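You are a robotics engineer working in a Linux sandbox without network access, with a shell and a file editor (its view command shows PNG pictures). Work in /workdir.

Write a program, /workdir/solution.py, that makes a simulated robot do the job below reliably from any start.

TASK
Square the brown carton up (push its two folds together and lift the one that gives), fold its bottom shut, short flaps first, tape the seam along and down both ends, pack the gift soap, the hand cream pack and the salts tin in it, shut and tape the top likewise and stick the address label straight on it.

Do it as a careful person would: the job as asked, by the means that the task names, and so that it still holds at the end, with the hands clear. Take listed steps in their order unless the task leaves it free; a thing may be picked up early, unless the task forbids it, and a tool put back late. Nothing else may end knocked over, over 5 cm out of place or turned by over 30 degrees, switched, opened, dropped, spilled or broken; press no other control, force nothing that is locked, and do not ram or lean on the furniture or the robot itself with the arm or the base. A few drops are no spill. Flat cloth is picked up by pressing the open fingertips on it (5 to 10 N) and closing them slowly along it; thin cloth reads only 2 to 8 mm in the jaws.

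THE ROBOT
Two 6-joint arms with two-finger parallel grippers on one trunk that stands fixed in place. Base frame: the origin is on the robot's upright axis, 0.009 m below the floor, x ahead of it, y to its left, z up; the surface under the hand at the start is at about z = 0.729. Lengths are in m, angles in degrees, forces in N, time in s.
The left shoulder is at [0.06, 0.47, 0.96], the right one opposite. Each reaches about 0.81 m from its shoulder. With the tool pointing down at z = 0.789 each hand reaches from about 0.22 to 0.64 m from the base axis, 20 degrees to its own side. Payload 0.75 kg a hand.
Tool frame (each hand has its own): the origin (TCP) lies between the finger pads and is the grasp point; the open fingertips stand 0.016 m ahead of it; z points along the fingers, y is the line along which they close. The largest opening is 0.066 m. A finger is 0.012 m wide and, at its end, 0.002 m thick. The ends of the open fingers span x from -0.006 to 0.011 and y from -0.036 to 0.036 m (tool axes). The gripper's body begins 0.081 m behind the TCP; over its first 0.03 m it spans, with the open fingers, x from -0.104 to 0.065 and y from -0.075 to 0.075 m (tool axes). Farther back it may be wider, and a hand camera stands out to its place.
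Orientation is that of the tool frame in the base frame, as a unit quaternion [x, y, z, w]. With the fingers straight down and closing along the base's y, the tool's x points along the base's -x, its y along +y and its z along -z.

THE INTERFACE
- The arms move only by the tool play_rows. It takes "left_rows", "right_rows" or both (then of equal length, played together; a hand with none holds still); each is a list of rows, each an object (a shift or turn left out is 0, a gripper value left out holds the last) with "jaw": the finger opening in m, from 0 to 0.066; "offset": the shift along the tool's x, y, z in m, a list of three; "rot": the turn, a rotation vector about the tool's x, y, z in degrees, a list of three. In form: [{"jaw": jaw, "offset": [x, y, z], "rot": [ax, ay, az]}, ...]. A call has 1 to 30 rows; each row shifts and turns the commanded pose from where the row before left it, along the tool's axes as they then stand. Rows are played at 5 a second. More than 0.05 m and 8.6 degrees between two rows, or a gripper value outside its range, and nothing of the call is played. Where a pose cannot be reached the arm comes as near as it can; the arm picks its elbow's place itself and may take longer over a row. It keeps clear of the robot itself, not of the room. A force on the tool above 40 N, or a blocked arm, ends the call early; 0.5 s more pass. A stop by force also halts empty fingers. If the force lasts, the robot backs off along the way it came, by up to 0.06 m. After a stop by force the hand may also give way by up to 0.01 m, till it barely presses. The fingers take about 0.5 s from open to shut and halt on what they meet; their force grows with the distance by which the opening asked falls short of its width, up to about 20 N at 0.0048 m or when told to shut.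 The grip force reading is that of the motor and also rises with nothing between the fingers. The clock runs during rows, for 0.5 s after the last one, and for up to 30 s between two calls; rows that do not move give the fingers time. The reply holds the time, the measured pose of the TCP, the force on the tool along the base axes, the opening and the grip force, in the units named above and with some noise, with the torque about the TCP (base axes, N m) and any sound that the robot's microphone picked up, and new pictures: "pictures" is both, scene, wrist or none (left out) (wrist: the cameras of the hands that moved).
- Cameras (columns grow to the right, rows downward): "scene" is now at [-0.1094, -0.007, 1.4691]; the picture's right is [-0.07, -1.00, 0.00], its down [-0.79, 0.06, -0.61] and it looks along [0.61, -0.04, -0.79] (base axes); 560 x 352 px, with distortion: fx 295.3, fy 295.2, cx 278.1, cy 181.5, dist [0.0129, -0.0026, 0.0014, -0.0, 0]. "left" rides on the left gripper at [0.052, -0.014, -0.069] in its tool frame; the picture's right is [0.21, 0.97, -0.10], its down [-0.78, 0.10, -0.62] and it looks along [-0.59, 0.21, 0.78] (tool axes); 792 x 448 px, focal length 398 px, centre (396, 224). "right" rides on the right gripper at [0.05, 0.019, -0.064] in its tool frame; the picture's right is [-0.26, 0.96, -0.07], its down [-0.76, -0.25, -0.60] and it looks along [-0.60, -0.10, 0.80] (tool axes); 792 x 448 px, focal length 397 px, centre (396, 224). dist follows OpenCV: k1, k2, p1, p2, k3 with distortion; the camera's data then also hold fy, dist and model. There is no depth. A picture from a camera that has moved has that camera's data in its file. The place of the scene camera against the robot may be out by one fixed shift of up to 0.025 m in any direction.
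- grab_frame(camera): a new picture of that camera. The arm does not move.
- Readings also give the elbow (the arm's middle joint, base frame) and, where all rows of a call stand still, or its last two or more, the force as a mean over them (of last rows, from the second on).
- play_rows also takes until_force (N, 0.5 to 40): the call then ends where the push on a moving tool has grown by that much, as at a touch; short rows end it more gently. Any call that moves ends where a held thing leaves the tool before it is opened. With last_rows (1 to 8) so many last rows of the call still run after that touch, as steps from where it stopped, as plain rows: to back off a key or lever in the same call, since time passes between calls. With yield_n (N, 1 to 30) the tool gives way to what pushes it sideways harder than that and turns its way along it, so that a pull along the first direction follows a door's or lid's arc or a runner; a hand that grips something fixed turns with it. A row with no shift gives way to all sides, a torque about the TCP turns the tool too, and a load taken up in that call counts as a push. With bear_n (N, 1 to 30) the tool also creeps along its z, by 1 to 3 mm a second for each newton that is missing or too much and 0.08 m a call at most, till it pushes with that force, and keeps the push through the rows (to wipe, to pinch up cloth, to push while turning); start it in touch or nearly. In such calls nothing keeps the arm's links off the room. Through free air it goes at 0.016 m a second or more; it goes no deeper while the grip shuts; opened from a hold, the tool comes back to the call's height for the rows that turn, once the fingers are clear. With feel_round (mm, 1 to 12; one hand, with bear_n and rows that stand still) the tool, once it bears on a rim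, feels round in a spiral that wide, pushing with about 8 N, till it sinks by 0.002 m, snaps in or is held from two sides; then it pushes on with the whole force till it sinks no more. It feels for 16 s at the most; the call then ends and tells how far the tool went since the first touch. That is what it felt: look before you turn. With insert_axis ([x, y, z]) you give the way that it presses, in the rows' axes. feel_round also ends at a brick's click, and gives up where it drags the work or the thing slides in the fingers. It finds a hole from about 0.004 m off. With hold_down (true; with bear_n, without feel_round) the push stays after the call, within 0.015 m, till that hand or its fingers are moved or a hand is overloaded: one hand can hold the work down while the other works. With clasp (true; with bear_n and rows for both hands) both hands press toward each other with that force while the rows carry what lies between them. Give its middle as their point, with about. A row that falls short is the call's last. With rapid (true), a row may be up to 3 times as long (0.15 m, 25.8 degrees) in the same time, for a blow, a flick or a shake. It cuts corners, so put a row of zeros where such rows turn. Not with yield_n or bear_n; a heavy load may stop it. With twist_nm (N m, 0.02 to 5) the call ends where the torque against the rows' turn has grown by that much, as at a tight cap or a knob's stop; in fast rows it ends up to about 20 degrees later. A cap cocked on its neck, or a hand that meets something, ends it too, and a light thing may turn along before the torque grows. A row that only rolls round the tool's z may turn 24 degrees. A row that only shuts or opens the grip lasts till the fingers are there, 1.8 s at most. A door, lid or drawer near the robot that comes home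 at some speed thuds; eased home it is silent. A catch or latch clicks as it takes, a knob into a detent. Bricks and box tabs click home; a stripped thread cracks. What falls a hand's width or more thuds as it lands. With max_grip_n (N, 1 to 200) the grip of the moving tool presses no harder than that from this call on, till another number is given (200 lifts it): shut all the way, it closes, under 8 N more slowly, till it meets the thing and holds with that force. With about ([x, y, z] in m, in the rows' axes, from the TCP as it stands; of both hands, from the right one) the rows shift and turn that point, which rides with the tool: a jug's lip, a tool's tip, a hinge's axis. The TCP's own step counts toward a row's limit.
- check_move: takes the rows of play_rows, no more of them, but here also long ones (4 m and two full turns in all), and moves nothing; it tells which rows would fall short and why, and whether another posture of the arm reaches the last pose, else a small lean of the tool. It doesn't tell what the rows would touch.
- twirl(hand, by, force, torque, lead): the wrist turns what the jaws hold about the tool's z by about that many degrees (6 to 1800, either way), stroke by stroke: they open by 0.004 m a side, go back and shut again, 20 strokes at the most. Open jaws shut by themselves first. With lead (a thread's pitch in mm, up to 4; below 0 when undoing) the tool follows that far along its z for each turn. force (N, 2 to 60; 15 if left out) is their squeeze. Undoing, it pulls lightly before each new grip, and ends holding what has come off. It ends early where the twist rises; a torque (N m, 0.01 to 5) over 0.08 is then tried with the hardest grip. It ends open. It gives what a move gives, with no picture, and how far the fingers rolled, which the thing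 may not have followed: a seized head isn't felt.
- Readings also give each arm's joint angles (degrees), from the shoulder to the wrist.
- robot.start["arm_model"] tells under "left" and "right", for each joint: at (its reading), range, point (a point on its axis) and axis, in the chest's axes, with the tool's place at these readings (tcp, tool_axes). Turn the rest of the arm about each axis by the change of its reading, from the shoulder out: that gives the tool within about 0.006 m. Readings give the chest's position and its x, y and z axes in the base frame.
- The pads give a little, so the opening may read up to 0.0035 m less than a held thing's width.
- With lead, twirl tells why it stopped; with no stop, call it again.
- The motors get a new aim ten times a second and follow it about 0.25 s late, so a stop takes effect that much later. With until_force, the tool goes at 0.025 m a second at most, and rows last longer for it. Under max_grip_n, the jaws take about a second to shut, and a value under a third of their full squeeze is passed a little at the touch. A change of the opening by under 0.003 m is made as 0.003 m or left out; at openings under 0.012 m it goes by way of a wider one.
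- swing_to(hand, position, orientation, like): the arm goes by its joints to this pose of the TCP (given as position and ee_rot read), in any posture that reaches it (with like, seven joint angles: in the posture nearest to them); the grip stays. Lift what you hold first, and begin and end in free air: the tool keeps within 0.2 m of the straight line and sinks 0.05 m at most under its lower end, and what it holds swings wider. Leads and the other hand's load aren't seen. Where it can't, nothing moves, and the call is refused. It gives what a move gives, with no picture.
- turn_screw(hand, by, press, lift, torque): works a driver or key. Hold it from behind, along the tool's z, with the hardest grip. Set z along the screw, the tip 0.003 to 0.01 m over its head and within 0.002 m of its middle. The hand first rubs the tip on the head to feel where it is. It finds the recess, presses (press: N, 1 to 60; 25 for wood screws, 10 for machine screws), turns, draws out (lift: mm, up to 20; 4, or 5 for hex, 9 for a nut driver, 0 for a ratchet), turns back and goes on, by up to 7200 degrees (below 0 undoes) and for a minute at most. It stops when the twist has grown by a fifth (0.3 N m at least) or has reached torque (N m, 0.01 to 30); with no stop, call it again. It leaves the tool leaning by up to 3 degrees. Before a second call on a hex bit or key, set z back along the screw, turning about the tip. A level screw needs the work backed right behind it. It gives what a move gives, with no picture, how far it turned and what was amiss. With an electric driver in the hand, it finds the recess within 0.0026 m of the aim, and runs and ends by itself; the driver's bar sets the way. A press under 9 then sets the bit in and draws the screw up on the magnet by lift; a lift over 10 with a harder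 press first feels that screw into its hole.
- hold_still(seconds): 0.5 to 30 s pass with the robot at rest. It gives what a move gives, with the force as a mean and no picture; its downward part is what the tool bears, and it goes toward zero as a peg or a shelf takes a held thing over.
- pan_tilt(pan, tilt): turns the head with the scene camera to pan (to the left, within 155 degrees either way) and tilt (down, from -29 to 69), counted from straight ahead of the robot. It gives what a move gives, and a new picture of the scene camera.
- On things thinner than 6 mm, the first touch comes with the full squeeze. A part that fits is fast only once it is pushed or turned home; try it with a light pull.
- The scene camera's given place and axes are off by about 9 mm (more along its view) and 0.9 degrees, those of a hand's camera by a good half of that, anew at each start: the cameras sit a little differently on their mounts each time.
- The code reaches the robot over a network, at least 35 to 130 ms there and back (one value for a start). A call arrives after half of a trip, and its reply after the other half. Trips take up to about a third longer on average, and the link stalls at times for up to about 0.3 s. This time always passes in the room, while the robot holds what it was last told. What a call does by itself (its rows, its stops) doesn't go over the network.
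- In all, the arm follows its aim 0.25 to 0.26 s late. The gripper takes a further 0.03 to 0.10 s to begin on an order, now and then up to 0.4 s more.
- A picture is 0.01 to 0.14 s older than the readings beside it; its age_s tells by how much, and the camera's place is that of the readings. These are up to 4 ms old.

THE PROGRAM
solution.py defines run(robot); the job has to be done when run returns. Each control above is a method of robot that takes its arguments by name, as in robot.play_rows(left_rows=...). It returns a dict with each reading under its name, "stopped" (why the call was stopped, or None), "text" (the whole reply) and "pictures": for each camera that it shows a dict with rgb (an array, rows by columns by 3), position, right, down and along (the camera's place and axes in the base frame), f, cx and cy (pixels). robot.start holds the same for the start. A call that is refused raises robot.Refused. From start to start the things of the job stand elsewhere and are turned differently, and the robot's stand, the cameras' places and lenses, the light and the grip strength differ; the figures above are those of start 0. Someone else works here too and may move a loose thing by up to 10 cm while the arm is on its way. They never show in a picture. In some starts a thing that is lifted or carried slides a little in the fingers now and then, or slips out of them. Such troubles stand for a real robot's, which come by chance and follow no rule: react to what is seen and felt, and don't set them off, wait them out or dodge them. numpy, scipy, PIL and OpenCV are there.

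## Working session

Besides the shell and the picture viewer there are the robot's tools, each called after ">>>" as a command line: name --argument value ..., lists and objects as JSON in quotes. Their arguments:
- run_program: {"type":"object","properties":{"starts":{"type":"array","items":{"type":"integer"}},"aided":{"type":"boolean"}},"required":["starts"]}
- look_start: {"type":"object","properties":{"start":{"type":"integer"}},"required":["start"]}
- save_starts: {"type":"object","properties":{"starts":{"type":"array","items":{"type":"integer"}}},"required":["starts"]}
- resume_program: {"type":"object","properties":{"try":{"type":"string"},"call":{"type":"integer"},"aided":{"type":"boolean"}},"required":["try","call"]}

Start 0 reads:
time_s: 0.0
left_position: [0.4641, 0.3494, 0.9788]
left_ee_rot: [0.001, 1.0, 0.003, -0.007]
left_contact_force: [0.6, -0.8, -0.1]
left_moment: [0.03, -0.03, 0.02]
left_opening: 0.066
left_gripper_force: 0.1
left_joint angles: [16.6, 14.1, 0.0, 87.0, -0.1, 79.8, 16.5]
left_elbow: [0.1851, 0.4332, 1.2362]
right_position: [0.3477, -0.0553, 0.9878]
right_ee_rot: [-0.003, 1.0, -0.006, -0.004]
right_contact_force: [-0.1, -0.5, 0.4]
right_moment: [0.03, -0.01, -0.02]
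right_opening: 0.066
right_gripper_force: 0.1
right_joint angles: [55.2, 31.6, 0.0, 57.8, 0.0, 91.6, 54.9]
right_elbow: [0.1791, -0.299, 1.184]
chest position: [-0.0, -0.0001, 0.9602]
chest axes: [[1.0, 0.0, 0.0], [0.0, 1.0, 0.0], [0.0, 0.0, 1.0]]
head pan, tilt: [-4.1, 52.4]
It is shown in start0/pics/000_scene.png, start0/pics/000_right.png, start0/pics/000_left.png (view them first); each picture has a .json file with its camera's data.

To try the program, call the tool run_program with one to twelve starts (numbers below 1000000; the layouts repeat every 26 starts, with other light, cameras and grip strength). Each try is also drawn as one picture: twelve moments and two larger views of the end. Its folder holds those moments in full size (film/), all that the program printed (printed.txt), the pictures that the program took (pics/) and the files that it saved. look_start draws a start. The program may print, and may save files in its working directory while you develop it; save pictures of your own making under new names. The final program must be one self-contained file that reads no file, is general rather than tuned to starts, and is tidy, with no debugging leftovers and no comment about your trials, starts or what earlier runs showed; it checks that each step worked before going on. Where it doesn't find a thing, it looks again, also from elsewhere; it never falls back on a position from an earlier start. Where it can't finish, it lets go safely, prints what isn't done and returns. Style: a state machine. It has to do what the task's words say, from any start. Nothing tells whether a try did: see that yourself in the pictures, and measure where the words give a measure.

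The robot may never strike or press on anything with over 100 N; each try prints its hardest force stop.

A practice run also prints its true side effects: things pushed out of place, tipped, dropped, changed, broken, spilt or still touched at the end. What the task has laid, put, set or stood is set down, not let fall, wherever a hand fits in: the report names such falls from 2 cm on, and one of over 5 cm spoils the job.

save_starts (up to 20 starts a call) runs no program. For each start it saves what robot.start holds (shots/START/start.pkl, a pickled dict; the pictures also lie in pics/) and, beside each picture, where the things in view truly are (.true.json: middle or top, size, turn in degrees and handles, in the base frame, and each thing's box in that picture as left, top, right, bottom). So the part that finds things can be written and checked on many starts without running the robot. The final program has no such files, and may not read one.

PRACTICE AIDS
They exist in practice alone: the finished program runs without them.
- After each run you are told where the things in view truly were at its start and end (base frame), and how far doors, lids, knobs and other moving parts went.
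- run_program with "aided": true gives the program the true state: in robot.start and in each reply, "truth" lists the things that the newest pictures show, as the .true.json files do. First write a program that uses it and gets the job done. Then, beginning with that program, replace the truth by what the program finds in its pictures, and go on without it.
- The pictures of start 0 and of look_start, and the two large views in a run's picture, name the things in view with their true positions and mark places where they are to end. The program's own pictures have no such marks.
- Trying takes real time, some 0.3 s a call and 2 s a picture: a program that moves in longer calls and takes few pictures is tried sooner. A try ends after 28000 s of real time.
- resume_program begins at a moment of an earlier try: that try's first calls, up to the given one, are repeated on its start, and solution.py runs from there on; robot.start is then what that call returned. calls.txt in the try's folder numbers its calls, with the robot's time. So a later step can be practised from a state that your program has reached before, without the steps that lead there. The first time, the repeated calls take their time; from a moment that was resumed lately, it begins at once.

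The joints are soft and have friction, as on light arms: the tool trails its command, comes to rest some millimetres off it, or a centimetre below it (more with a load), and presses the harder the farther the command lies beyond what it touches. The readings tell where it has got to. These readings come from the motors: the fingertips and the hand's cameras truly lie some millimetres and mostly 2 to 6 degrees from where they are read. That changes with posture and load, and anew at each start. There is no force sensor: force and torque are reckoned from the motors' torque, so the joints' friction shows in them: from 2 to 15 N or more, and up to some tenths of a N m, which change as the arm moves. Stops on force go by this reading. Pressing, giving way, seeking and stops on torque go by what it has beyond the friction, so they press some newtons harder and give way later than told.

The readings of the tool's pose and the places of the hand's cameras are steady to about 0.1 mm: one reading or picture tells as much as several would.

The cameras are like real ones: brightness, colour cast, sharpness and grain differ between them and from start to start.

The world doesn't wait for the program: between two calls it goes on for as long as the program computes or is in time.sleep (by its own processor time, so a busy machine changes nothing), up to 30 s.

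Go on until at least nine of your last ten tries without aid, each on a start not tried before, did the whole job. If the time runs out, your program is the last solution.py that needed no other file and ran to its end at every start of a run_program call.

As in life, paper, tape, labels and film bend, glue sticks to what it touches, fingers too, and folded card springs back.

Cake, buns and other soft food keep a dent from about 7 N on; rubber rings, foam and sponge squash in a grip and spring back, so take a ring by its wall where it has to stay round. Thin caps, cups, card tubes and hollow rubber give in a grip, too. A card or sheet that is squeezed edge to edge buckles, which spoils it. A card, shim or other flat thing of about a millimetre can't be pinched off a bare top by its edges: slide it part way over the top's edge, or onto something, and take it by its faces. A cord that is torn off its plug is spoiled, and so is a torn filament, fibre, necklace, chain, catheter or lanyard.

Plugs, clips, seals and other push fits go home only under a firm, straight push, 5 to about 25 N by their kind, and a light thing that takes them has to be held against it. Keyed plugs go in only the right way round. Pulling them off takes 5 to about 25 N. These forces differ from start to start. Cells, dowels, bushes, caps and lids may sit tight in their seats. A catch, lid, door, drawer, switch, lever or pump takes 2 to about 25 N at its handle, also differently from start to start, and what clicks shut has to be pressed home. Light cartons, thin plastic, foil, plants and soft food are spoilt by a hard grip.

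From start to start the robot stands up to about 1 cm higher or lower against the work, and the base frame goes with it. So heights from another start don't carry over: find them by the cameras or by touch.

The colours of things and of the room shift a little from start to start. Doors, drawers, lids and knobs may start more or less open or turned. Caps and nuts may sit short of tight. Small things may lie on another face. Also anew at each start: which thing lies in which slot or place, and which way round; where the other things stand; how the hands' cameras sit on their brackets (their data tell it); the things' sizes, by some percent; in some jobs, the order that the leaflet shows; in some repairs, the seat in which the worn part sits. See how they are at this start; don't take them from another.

```bash
cd /workdir; ls -laR . | head -50; cat start0/pics/*.json; nproc; free -g; python3 -c "import cv2, scipy, numpy; print(cv2.__version__, scipy.__version__, numpy.__version__)"
```

```text
.:
total 16
drwxr-xr-x  4 agent agent 4096 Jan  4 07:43 .
drwxr-xr-x 22 root  root  4096 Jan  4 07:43 ..
drwxr-xr-x  2 agent agent 4096 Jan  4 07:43 pics
drwxr-xr-x  3 agent agent 4096 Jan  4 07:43 start0

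./pics:
total 8
drwxr-xr-x 2 agent agent 4096 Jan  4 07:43 .
drwxr-xr-x 4 agent agent 4096 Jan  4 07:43 ..

./start0:
total 12
drwxr-xr-x 3 agent agent 4096 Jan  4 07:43 .
drwxr-xr-x 4 agent agent 4096 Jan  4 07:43 ..
drwxr-xr-x 2 agent agent 4096 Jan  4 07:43 pics

./start0/pics:
total 1368
drwxr-xr-x 2 agent agent   4096 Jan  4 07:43 .
drwxr-xr-x 3 agent agent   4096 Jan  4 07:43 ..
-rw-r--r-- 1 agent agent    198 Jan  1  1970 000_left.json
-rw-r--r-- 1 agent agent 554800 Jan  1  1970 000_left.png
-rw-r--r-- 1 agent agent    200 Jan  1  1970 000_right.json
-rw-r--r-- 1 agent agent 502105 Jan  1  1970 000_right.png
-rw-r--r-- 1 agent agent    272 Jan  1  1970 000_scene.json
-rw-r--r-- 1 agent agent 317507 Jan  1  1970 000_scene.png
{"position": [0.4143, 0.3357, 1.0478], "right": [-0.2077, 0.9715, 0.1141], "down": [0.7865, 0.0965, 0.6101], "along": [0.5817, 0.2165, -0.7841], "f": 397.7, "cx": 396.0, "cy": 224.0, "age_s": 0.112}{"position": [0.2989, -0.0349, 1.0528], "right": [0.2528, 0.9657, 0.0592], "down": [0.7668, -0.2373, 0.5965], "along": [0.5901, -0.1054, -0.8004], "f": 397.2, "cx": 396.0, "cy": 224.0, "age_s": 0.134}{"position": [-0.1094, -0.007, 1.4691], "right": [-0.0716, -0.9974, 0.0], "down": [-0.79, 0.0567, -0.6105], "along": [0.609, -0.0437, -0.792], "f": 295.3, "cx": 278.1, "cy": 181.5, "fy": 295.2, "dist": [0.0129, -0.0026, 0.0014, -0.0, 0], "model": "radial", "age_s": 0.124}2
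               total        used        free      shared  buff/cache   available
Mem:               3           0           3           0           0           3
Swap:              0           0           0
4.12.0 1.16.1 2.3.5
```

View /workdir/start0/pics/000_scene.png

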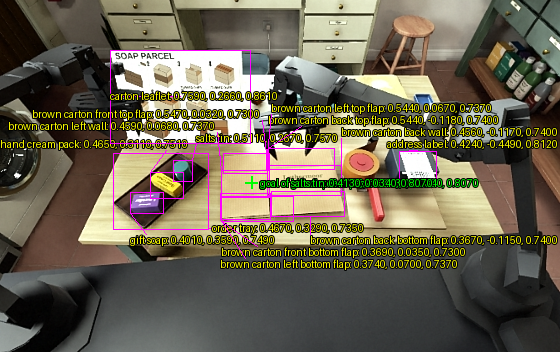

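View /workdir/start0/pics/000_right.png

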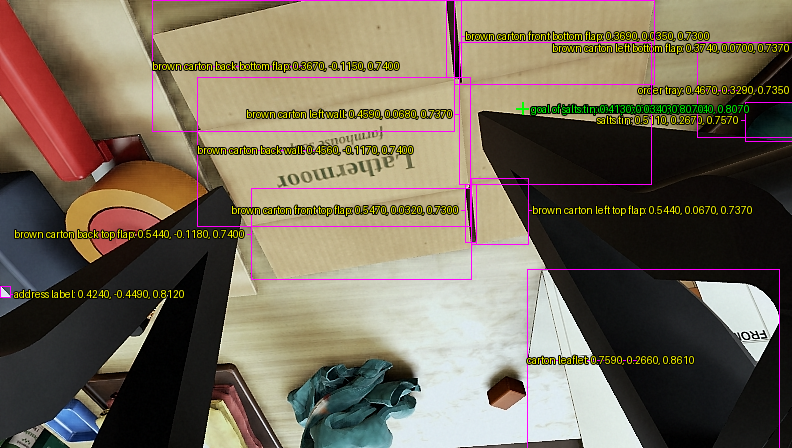

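View /workdir/start0/pics/000_left.png

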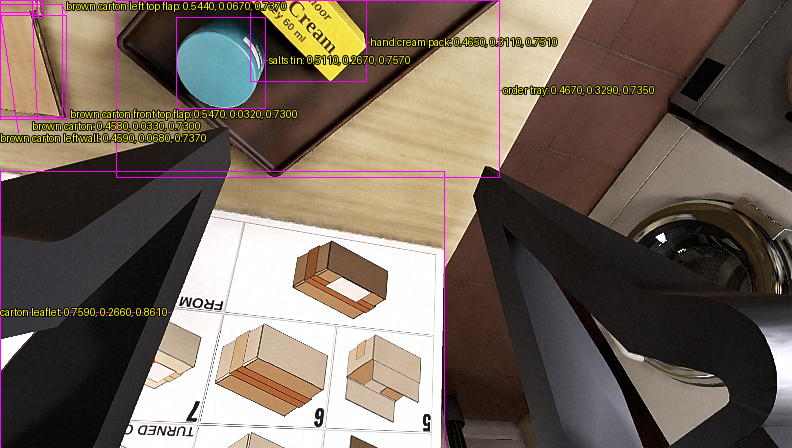

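>>> save_starts --starts '[0,1,2,3,4,5,6,7,8,9,10,11,12]'

```text
shots/0: start.pkl, pics/000_scene.true.json, pics/000_right.true.json, pics/000_left.true.json
shots/1: start.pkl, pics/000_scene.true.json, pics/000_right.true.json, pics/000_left.true.json
shots/2: start.pkl, pics/000_scene.true.json, pics/000_right.true.json, pics/000_left.true.json
shots/3: start.pkl, pics/000_scene.true.json, pics/000_right.true.json, pics/000_left.true.json
shots/4: start.pkl, pics/000_scene.true.json, pics/000_right.true.json, pics/000_left.true.json
shots/5: start.pkl, pics/000_scene.true.json, pics/000_right.true.json, pics/000_left.true.json
shots/6: start.pkl, pics/000_scene.true.json, pics/000_right.true.json, pics/000_left.true.json
shots/7: start.pkl, pics/000_scene.true.json, pics/000_right.true.json, pics/000_left.true.json
shots/8: start.pkl, pics/000_scene.true.json, pics/000_right.true.json, pics/000_left.true.json
shots/9: start.pkl, pics/000_scene.true.json, pics/000_right.true.json, pics/000_left.true.json
shots/10: start.pkl, pics/000_scene.true.json, pics/000_right.true.json, pics/000_left.true.json
shots/11: start.pkl, pics/000_scene.true.json, pics/000_right.true.json, pics/000_left.true.json
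shots/12: start.pkl, pics/000_scene.true.json, pics/000_right.true.json, pics/000_left.true.json
```

>>> look_start --start 1

```text
time_s: 0.0
left_position: [0.4135, 0.3331, 0.9901]
left_ee_rot: [0.002, 1.0, 0.003, -0.008]
left_contact_force: [0.5, 0.0, -0.9]
left_moment: [-0.03, -0.01, 0.01]
left_opening: 0.0659
left_gripper_force: 0.2
left_joint angles: [21.2, 5.7, 0.0, 96.4, -0.1, 78.9, 21.0]
left_elbow: [0.143, 0.4379, 1.2529]
right_position: [0.282, -0.0604, 1.0561]
right_ee_rot: [-0.003, 1.0, -0.008, -0.004]
right_contact_force: [-0.4, -0.7, -0.3]
right_moment: [0.0, 0.02, 0.02]
right_opening: 0.0659
right_gripper_force: 0.1
right_joint angles: [61.5, 23.1, 0.0, 58.6, 0.1, 99.3, 61.2]
right_elbow: [0.142, -0.3177, 1.2129]
chest position: [-0.0, 0.0001, 0.9601]
chest axes: [[1.0, 0.0, 0.0], [0.0, 1.0, 0.0], [0.0, 0.0, 1.0]]
head pan, tilt: [-8.1, 60.5]
pictures: runs/002_start1/pics/000_scene.png, runs/002_start1/pics/000_right.png, runs/002_start1/pics/000_left.png
```

```bash
cd /workdir; ls -R shots/0; cat shots/0/pics/000_scene.true.json; echo; python3 -c "
import pickle
d=pickle.load(open('shots/0/start.pkl','rb'))
for k,v in d.items():
    if k!='pictures': print(k, ':', v)
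for k,v in d['pictures'].items(): print(k, {a:(b if a!='rgb' else b.shape) for a,b in v.items()})
"
```

```text
shots/0:
pics
start.pkl

shots/0/pics:
000_left.json
000_left.png
000_left.true.json
000_right.json
000_right.png
000_right.true.json
000_scene.json
000_scene.png
000_scene.true.json
{"time_s": 0.0, "things": [{"name": "brown carton", "centre": [0.458, 0.033, 0.73], "size": [0.22, 0.101, 0.004], "yaw": -91.0, "tilt": 0, "foot_top_z": [0.729, 0.732]}, {"name": "gift soap", "centre": [0.401, 0.359, 0.749], "size": [0.078, 0.048, 0.031], "yaw": 91.0, "tilt": 0, "foot_top_z": [0.734, 0.765], "box": [130, 192, 163, 213]}, {"name": "brown carton inside", "top": [0.413, 0.034, 0.807], "size": [0.208, 0.138], "yaw": -91.0}, {"name": "hand cream pack", "centre": [0.465, 0.311, 0.751], "size": [0.099, 0.035, 0.033], "yaw": 53.0, "tilt": 0, "foot_top_z": [0.734, 0.767], "box": [150, 172, 183, 198]}, {"name": "salts tin", "centre": [0.511, 0.267, 0.757], "size": [0.049, 0.049, 0.047], "yaw": 169.0, "tilt": 0, "foot_top_z": [0.734, 0.781], "box": [173, 160, 192, 181]}, {"name": "address label", "centre": [0.424, -0.449, 0.812], "size": [0.076, 0.114, 0.0], "yaw": -96.0, "tilt": 0, "foot_top_z": [0.811, 0.812], "box": [399, 151, 436, 181]}, {"name": "order tray", "centre": [0.467, 0.329, 0.735], "size": [0.149, 0.261, 0.013], "yaw": -131.0, "tilt": 0, "foot_top_z": [0.729, 0.741], "box": [113, 153, 208, 229]}, {"name": "brown carton back bottom flap", "centre": [0.367, -0.115, 0.74], "handles": [[0.336, -0.15, 0.74]], "moves": "turns", "axis": [-0.02, -1.0, 0.0], "pivot": [0.405, -0.116, 0.74], "now": 0.0, "shut_open": [90.0, 0.0], "box": [271, 191, 344, 216]}, {"name": "brown carton front bottom flap", "centre": [0.369, 0.035, 0.73], "handles": [[0.34, 0.071, 0.73]], "moves":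 "turns", "axis": [0.02, 1.0, 0.0], "pivot": [0.407, 0.034, 0.73], "now": 0.0, "shut_open": [90.0, 0.0], "box": [221, 196, 293, 221]}, {"name": "brown carton back wall", "centre": [0.456, -0.117, 0.74], "moves": "turns", "axis": [-1.0, 0.02, 0.0], "pivot": [0.454, -0.227, 0.738], "now": 178.0, "shut_open": [90.0, 0.0], "box": [267, 165, 341, 195]}, {"name": "brown carton left bottom flap", "centre": [0.374, 0.07, 0.737], "handles": [[0.344, 0.046, 0.738]], "moves": "turns", "axis": [-0.02, -1.0, 0.03], "pivot": [0.412, 0.069, 0.737], "now": 0.0, "shut_open": [90.0, 0.0], "box": [220, 193, 270, 219]}, {"name": "brown carton left wall", "centre": [0.459, 0.068, 0.737], "moves": "turns", "axis": [-1.0, 0.02, 0.0], "pivot": [0.457, -0.007, 0.738], "now": 2.0, "shut_open": [90.0, 0.0], "box": [221, 170, 269, 197]}, {"name": "brown carton back top flap", "centre": [0.544, -0.118, 0.74], "handles": [[0.574, -0.119, 0.74]], "moves": "turns", "axis": [0.02, 1.0, 0.0], "pivot": [0.506, -0.117, 0.74], "now": 0.0, "shut_open": [90.0, 0.0], "box": [268, 148, 334, 169]}, {"name": "brown carton front top flap", "centre": [0.547, 0.032, 0.73], "handles": [[0.577, 0.031, 0.73]], "moves": "turns", "axis": [-0.02, -1.0, 0.0], "pivot": [0.509, 0.032, 0.73], "now": 0.0, "shut_open": [90.0, 0.0], "box": [266, 153, 269, 169]}, {"name": "brown carton left top flap", "centre": [0.544, 0.067, 0.737], "handles": [[0.573, 0.067, 0.737]], "moves": "turns", "axis": [0.02, 1.0, -0.03], "pivot": [0.505, 0.068, 0.737], "now": 0.0, "shut_open": [90.0, 0.0], "box": [223, 153, 267, 173]}, {"name": "carton leaflet", "centre": [0.759, 0.266, 0.861], "size": [0.42, 0.193, 0.265], "yaw": -96.0, "tilt": 0, "foot_top_z": [0.729, 0.994], "box": [110, 50, 250, 143]}]}
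stopped : None
text : time_s: 0.0
left_position: [0.4641, 0.3494, 0.9788]
left_ee_rot: [0.001, 1.0, 0.003, -0.007]
left_contact_force: [0.6, -0.8, -0.1]
left_moment: [0.03, -0.03, 0.02]
left_opening: 0.066
left_gripper_force: 0.1
left_joint angles: [16.6, 14.1, 0.0, 87.0, -0.1, 79.8, 16.5]
left_elbow: [0.1851, 0.4332, 1.2362]
right_position: [0.3477, -0.0553, 0.9878]
right_ee_rot: [-0.003, 1.0, -0.006, -0.004]
right_contact_force: [-0.1, -0.5, 0.4]
right_moment: [0.03, -0.01, -0.02]
right_opening: 0.066
right_gripper_force: 0.1
right_joint angles: [55.2, 31.6, 0.0, 57.8, 0.0, 91.6, 54.9]
right_elbow: [0.1791, -0.299, 1.184]
chest position: [-0.0, -0.0001, 0.9602]
chest axes: [[1.0, 0.0, 0.0], [0.0, 1.0, 0.0], [0.0, 0.0, 1.0]]
head pan, tilt: [-4.1, 52.4]
time_s : 0.0
left_position : [0.4641, 0.3494, 0.9788]
left_ee_rot : [0.001, 1.0, 0.003, -0.007]
left_contact_force : [0.6, -0.8, -0.1]
left_moment : [0.03, -0.03, 0.02]
left_opening : 0.066
left_gripper_force : 0.1
left_joint angles : [16.6, 14.1, 0.0, 87.0, -0.1, 79.8, 16.5]
left_elbow : [0.1851, 0.4332, 1.2362]
right_position : [0.3477, -0.0553, 0.9878]
right_ee_rot : [-0.003, 1.0, -0.006, -0.004]
right_contact_force : [-0.1, -0.5, 0.4]
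right_moment : [0.03, -0.01, -0.02]
right_opening : 0.066
right_gripper_force : 0.1
right_joint angles : [55.2, 31.6, 0.0, 57.8, 0.0, 91.6, 54.9]
right_elbow : [0.1791, -0.299, 1.184]
chest position : [-0.0, -0.0001, 0.9602]
chest axes : [[1.0, 0.0, 0.0], [0.0, 1.0, 0.0], [0.0, 0.0, 1.0]]
head pan, tilt : [-4.1, 52.4]
arm_model : {'left': {'at': [16.64, 14.09, 0.01, 87.04, -0.11, 79.83, 16.52], 'range': [[-175.0, 175.0], [-104.0, 70.0], [0.0, 0.0], [2.0, 178.0], [-175.0, 175.0], [-105.0, 126.0], [-175.0, 175.0]], 'point': [[0.06, 0.47, -0.048], [0.06, 0.47, 0.0], [0.06, 0.47, 0.0], [0.1853, 0.4325, 0.2765], [0.3733, 0.3763, 0.2379], [0.4673, 0.3482, 0.2185], [0.4657, 0.3489, 0.1138]], 'axis': [[0.0, 0.0, -1.0], [0.2864, 0.9581, 0.0], [0.0, 0.0, 0.0], [0.2864, 0.9581, 0.0], [-0.9401, 0.281, 0.1931], [0.2867, 0.958, 0.0019], [0.0156, -0.0067, 0.9999]], 'slides': [False, False, False, False, False, False, False], 'tcp': [0.4643, 0.3496, 0.0188], 'tool_axes': [[-0.9999, 0.0016, 0.0148], [0.0017, 1.0, 0.0066], [-0.0148, 0.0066, -0.9999]]}, 'right': {'at': [55.23, 31.59, 0.0, 57.81, 0.05, 91.55, 54.91], 'range': [[-175.0, 175.0], [-104.0, 70.0], [0.0, 0.0], [2.0, 178.0], [-175.0, 175.0], [-105.0, 126.0], [-175.0, 175.0]], 'point': [[0.06, -0.47, -0.0481], [0.06, -0.47, 0.0], [0.06, -0.47, 0.0], [0.1785, -0.2992, 0.2244], [0.2926, -0.135, 0.2265], [0.3496, -0.0528, 0.2275], [0.3485, -0.0542, 0.1228]], 'axis': [[0.0, 0.0, 1.0], [-0.8215, 0.5702, 0.0], [0.0, 0.0, 0.0], [-0.8215, 0.5702, 0.0], [0.5702, 0.8214, 0.0105], [-0.8215, 0.5702, 0.0008], [-0.0101, -0.0131, -0.9999]], 'slides': [False, False, False, False, False, False, False], 'tcp': [0.3477, -0.0554, 0.0278], 'tool_axes': [[-0.9999, -0.0048, 0.0094], [-0.0049, 0.9999, -0.0131], [-0.0093, -0.0131, -0.9999]]}}
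scene {'position': array([-0.1094, -0.007 ,  1.4691]), 'right': array([-0.0716, -0.9974,  0.    ]), 'down': array([-0.79  ,  0.0567, -0.6105]), 'along': array([ 0.609 , -0.0437, -0.792 ]), 'f': 295.3, 'cx': 278.1, 'cy': 181.5, 'fy': 295.2, 'dist': array([ 0.0129, -0.0026,  0.0014, -0.    ,  0.    ]), 'model': 'radial', 'age_s': 0.124, 'rgb': (352, 560, 3)}
right {'position': array([ 0.2989, -0.0349,  1.0528]), 'right': array([0.2528, 0.9657, 0.0592]), 'down': array([ 0.7668, -0.2373,  0.5965]), 'along': array([ 0.5901, -0.1054, -0.8004]), 'f': 397.2, 'cx': 396.0, 'cy': 224.0, 'age_s': 0.134, 'rgb': (448, 792, 3)}
left {'position': array([0.4143, 0.3357, 1.0478]), 'right': array([-0.2077,  0.9715,  0.1141]), 'down': array([0.7865, 0.0965, 0.6101]), 'along': array([ 0.5817,  0.2165, -0.7841]), 'f': 397.7, 'cx': 396.0, 'cy': 224.0, 'age_s': 0.112, 'rgb': (448, 792, 3)}
```

View /workdir/runs/002_start1/pics/000_scene.png

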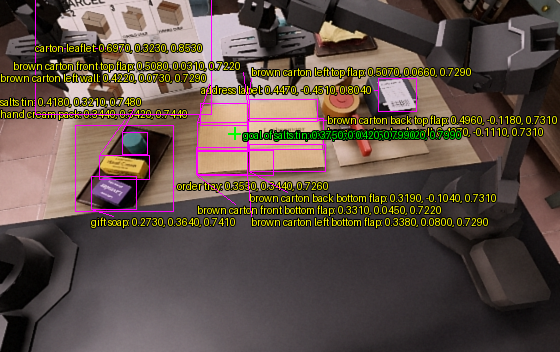

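```bash
cd /workdir; mkdir -p tmp; python3 -c "
import pickle, cv2, numpy as np
ims=[]
for s in range(12):
    d=pickle.load(open(f'shots/{s}/start.pkl','rb'))
    ims.append(d['pictures']['scene']['rgb'][:,:,::-1])
g=np.vstack([np.hstack(ims[i*3:i*3+3]) for i in range(4)])
cv2.imwrite('tmp/grid.png',g)
cv2.imwrite('tmp/s0.png',cv2.resize(ims[0][30:270,70:480],None,fx=4,fy=4,interpolation=cv2.INTER_CUBIC))
"
```

```text
(no output)
```

View /workdir/tmp/grid.png

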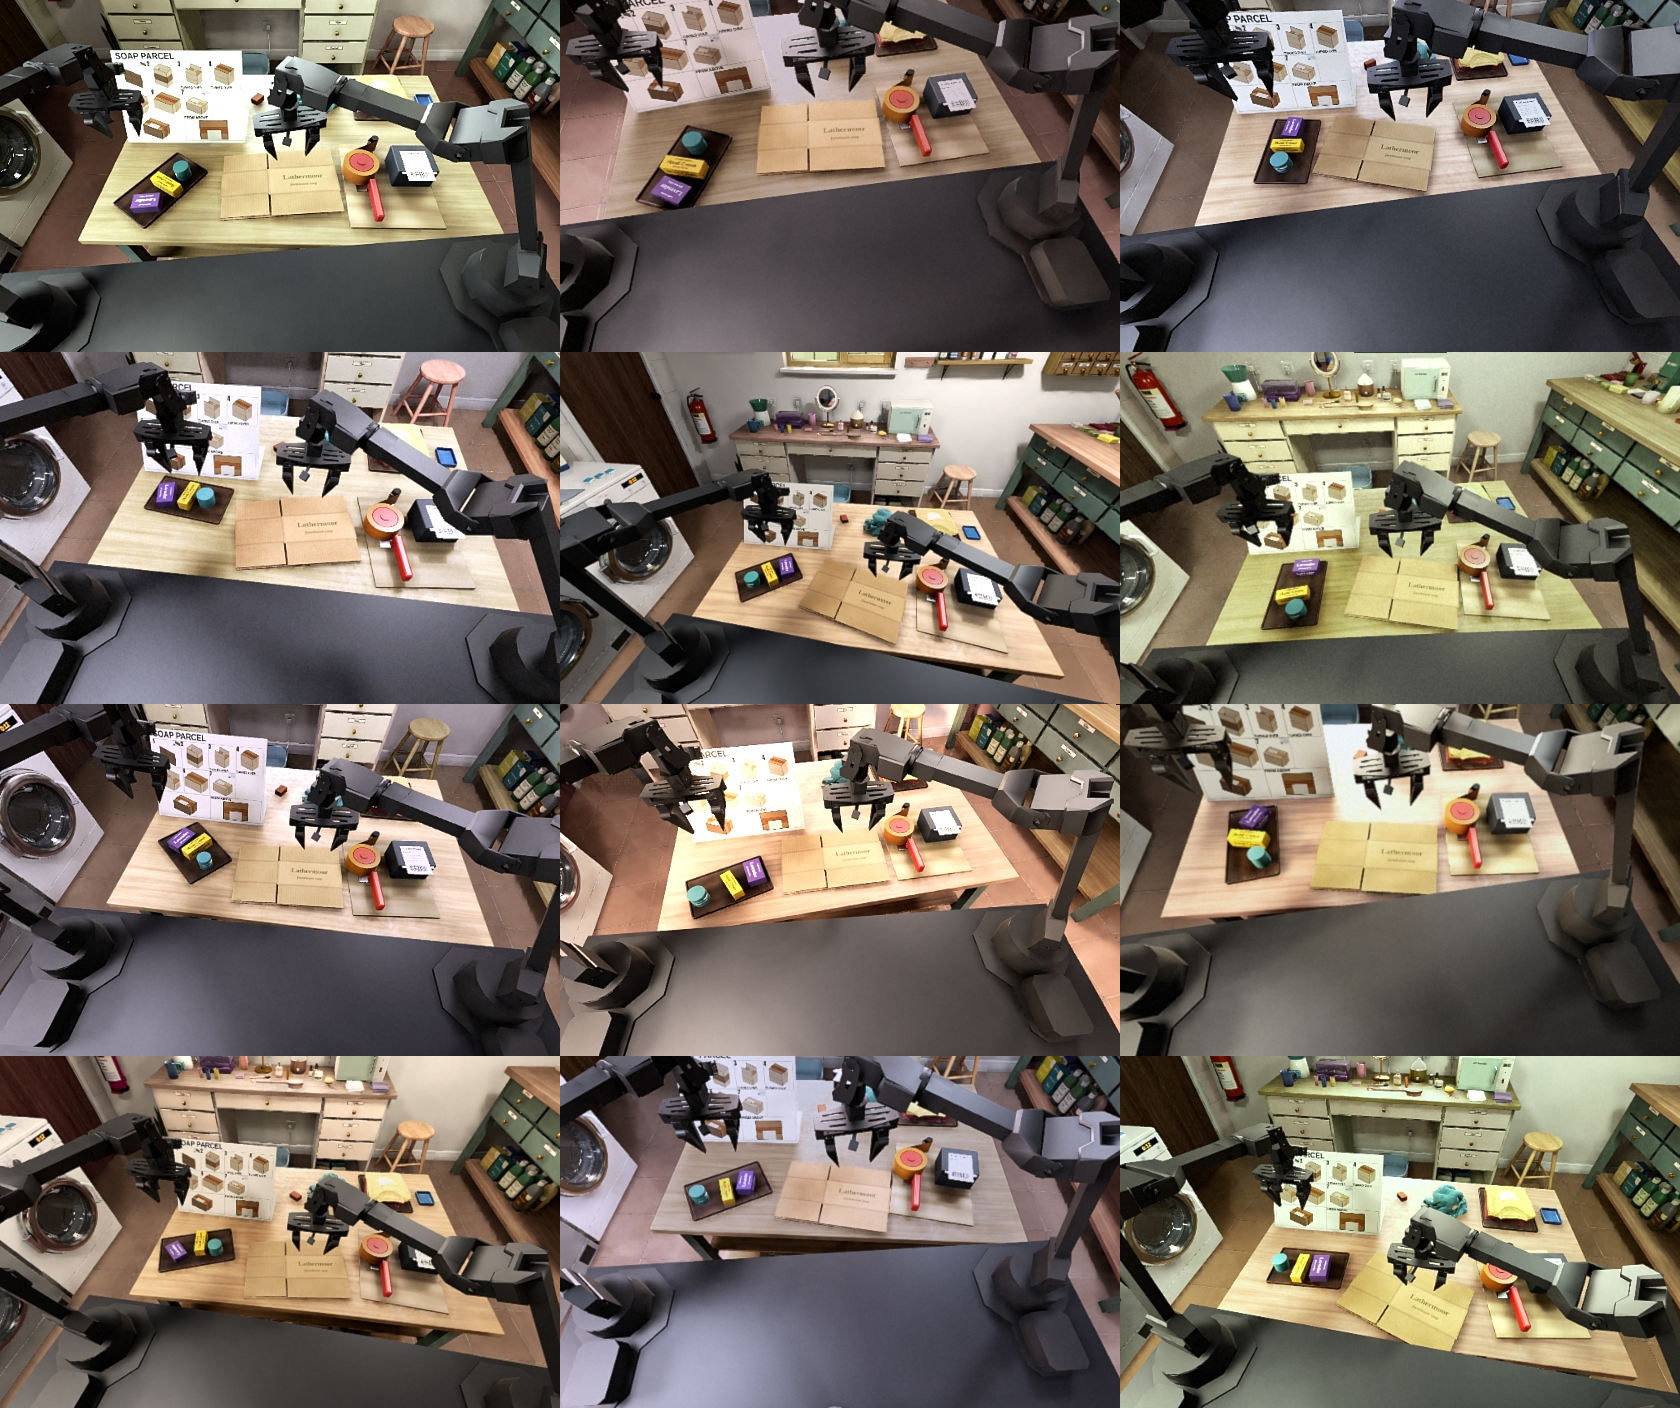

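View /workdir/tmp/s0.png

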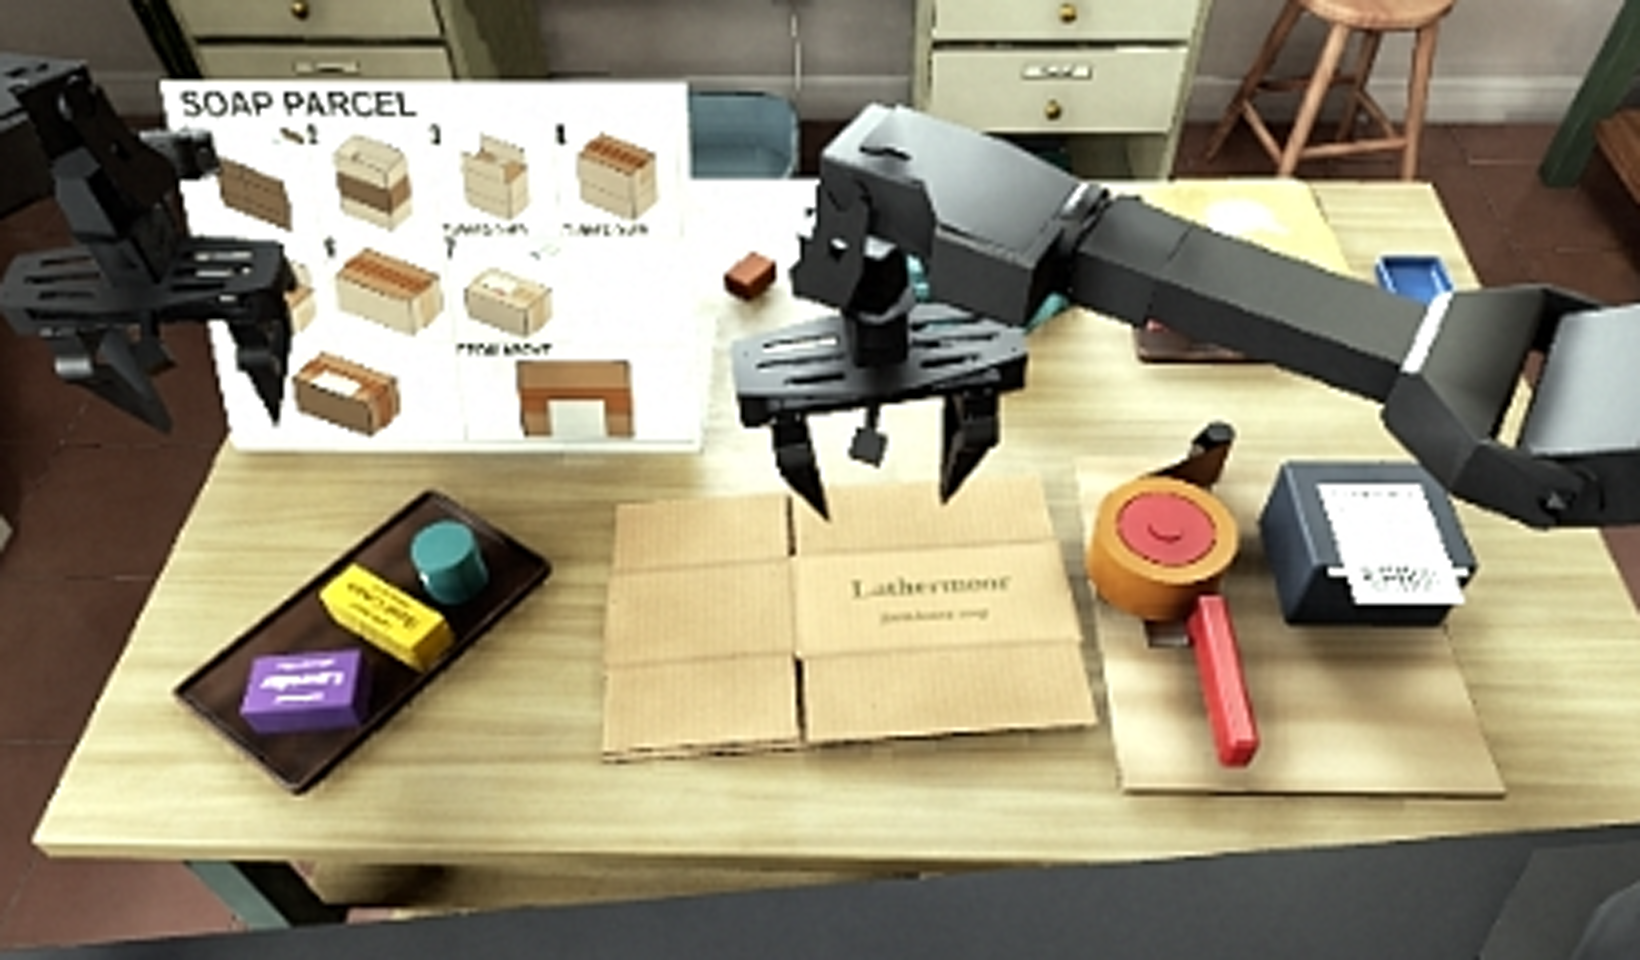

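>>> save_starts --starts '[13,14,15,16,17,18,19,20,21,22,23,24,25]'

```text
shots/13: start.pkl, pics/000_scene.true.json, pics/000_right.true.json, pics/000_left.true.json
shots/14: start.pkl, pics/000_scene.true.json, pics/000_right.true.json, pics/000_left.true.json
shots/15: start.pkl, pics/000_scene.true.json, pics/000_right.true.json, pics/000_left.true.json
shots/16: start.pkl, pics/000_scene.true.json, pics/000_right.true.json, pics/000_left.true.json
shots/17: start.pkl, pics/000_scene.true.json, pics/000_right.true.json, pics/000_left.true.json
shots/18: start.pkl, pics/000_scene.true.json, pics/000_right.true.json, pics/000_left.true.json
shots/19: start.pkl, pics/000_scene.true.json, pics/000_right.true.json, pics/000_left.true.json
shots/20: start.pkl, pics/000_scene.true.json, pics/000_right.true.json, pics/000_left.true.json
shots/21: start.pkl, pics/000_scene.true.json, pics/000_right.true.json, pics/000_left.true.json
shots/22: start.pkl, pics/000_scene.true.json, pics/000_right.true.json, pics/000_left.true.json
shots/23: start.pkl, pics/000_scene.true.json, pics/000_right.true.json, pics/000_left.true.json
shots/24: start.pkl, pics/000_scene.true.json, pics/000_right.true.json, pics/000_left.true.json
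shots/25: start.pkl, pics/000_scene.true.json, pics/000_right.true.json, pics/000_left.true.json
```

```bash
cd /workdir; python3 -c "
import json
names=set()
for s in range(26):
    T={}
    for c in ['scene','left','right']:
        for t in json.load(open(f'shots/{s}/pics/000_{c}.true.json'))['things']:
            T[t['name']]=t; names.add(t['name'])
    c=T['brown carton']; i=T.get('brown carton inside'); l=T.get('address label'); tr=T['order tray']; lf=T.get('carton leaflet')
    print(s,'C',c['centre'],c['size'],c['yaw'],i and i['size'],'L',l and (l['centre'],l['size'][:2],l['yaw']),'T',tr['centre'][:2],tr['yaw'], 'LF', lf and (lf['centre'][:2], lf['yaw']))
print(names)
for s in range(26):
    T={}
    for c in ['scene','left','right']:
        for t in json.load(open(f'shots/{s}/pics/000_{c}.true.json'))['things']:
            T[t['name']]=t
    print(s,[(T[n]['centre'],T[n]['size'],T[n]['yaw']) for n in ['gift soap','hand cream pack','salts tin'] if n in T])
"
```

```text
0 C [0.458, 0.033, 0.73] [0.22, 0.101, 0.004] -91.0 [0.208, 0.138] L ([0.424, -0.449, 0.812], [0.076, 0.114], -96.0) T [0.467, 0.329] -131.0 LF ([0.759, 0.266], -96.0)
1 C [0.419, 0.038, 0.722] [0.22, 0.101, 0.004] -95.0 [0.208, 0.138] L ([0.447, -0.451, 0.804], [0.076, 0.114], -88.0) T [0.355, 0.344] -114.0 LF ([0.697, 0.323], -83.0)Traceback (most recent call last):
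  File "<string>", line 9, in <module>
    c=T['brown carton']; i=T.get('brown carton inside'); l=T.get('address label'); tr=T['order tray']; lf=T.get('carton leaflet')
      ~^^^^^^^^^^^^^^^^
KeyError: 'brown carton'
```

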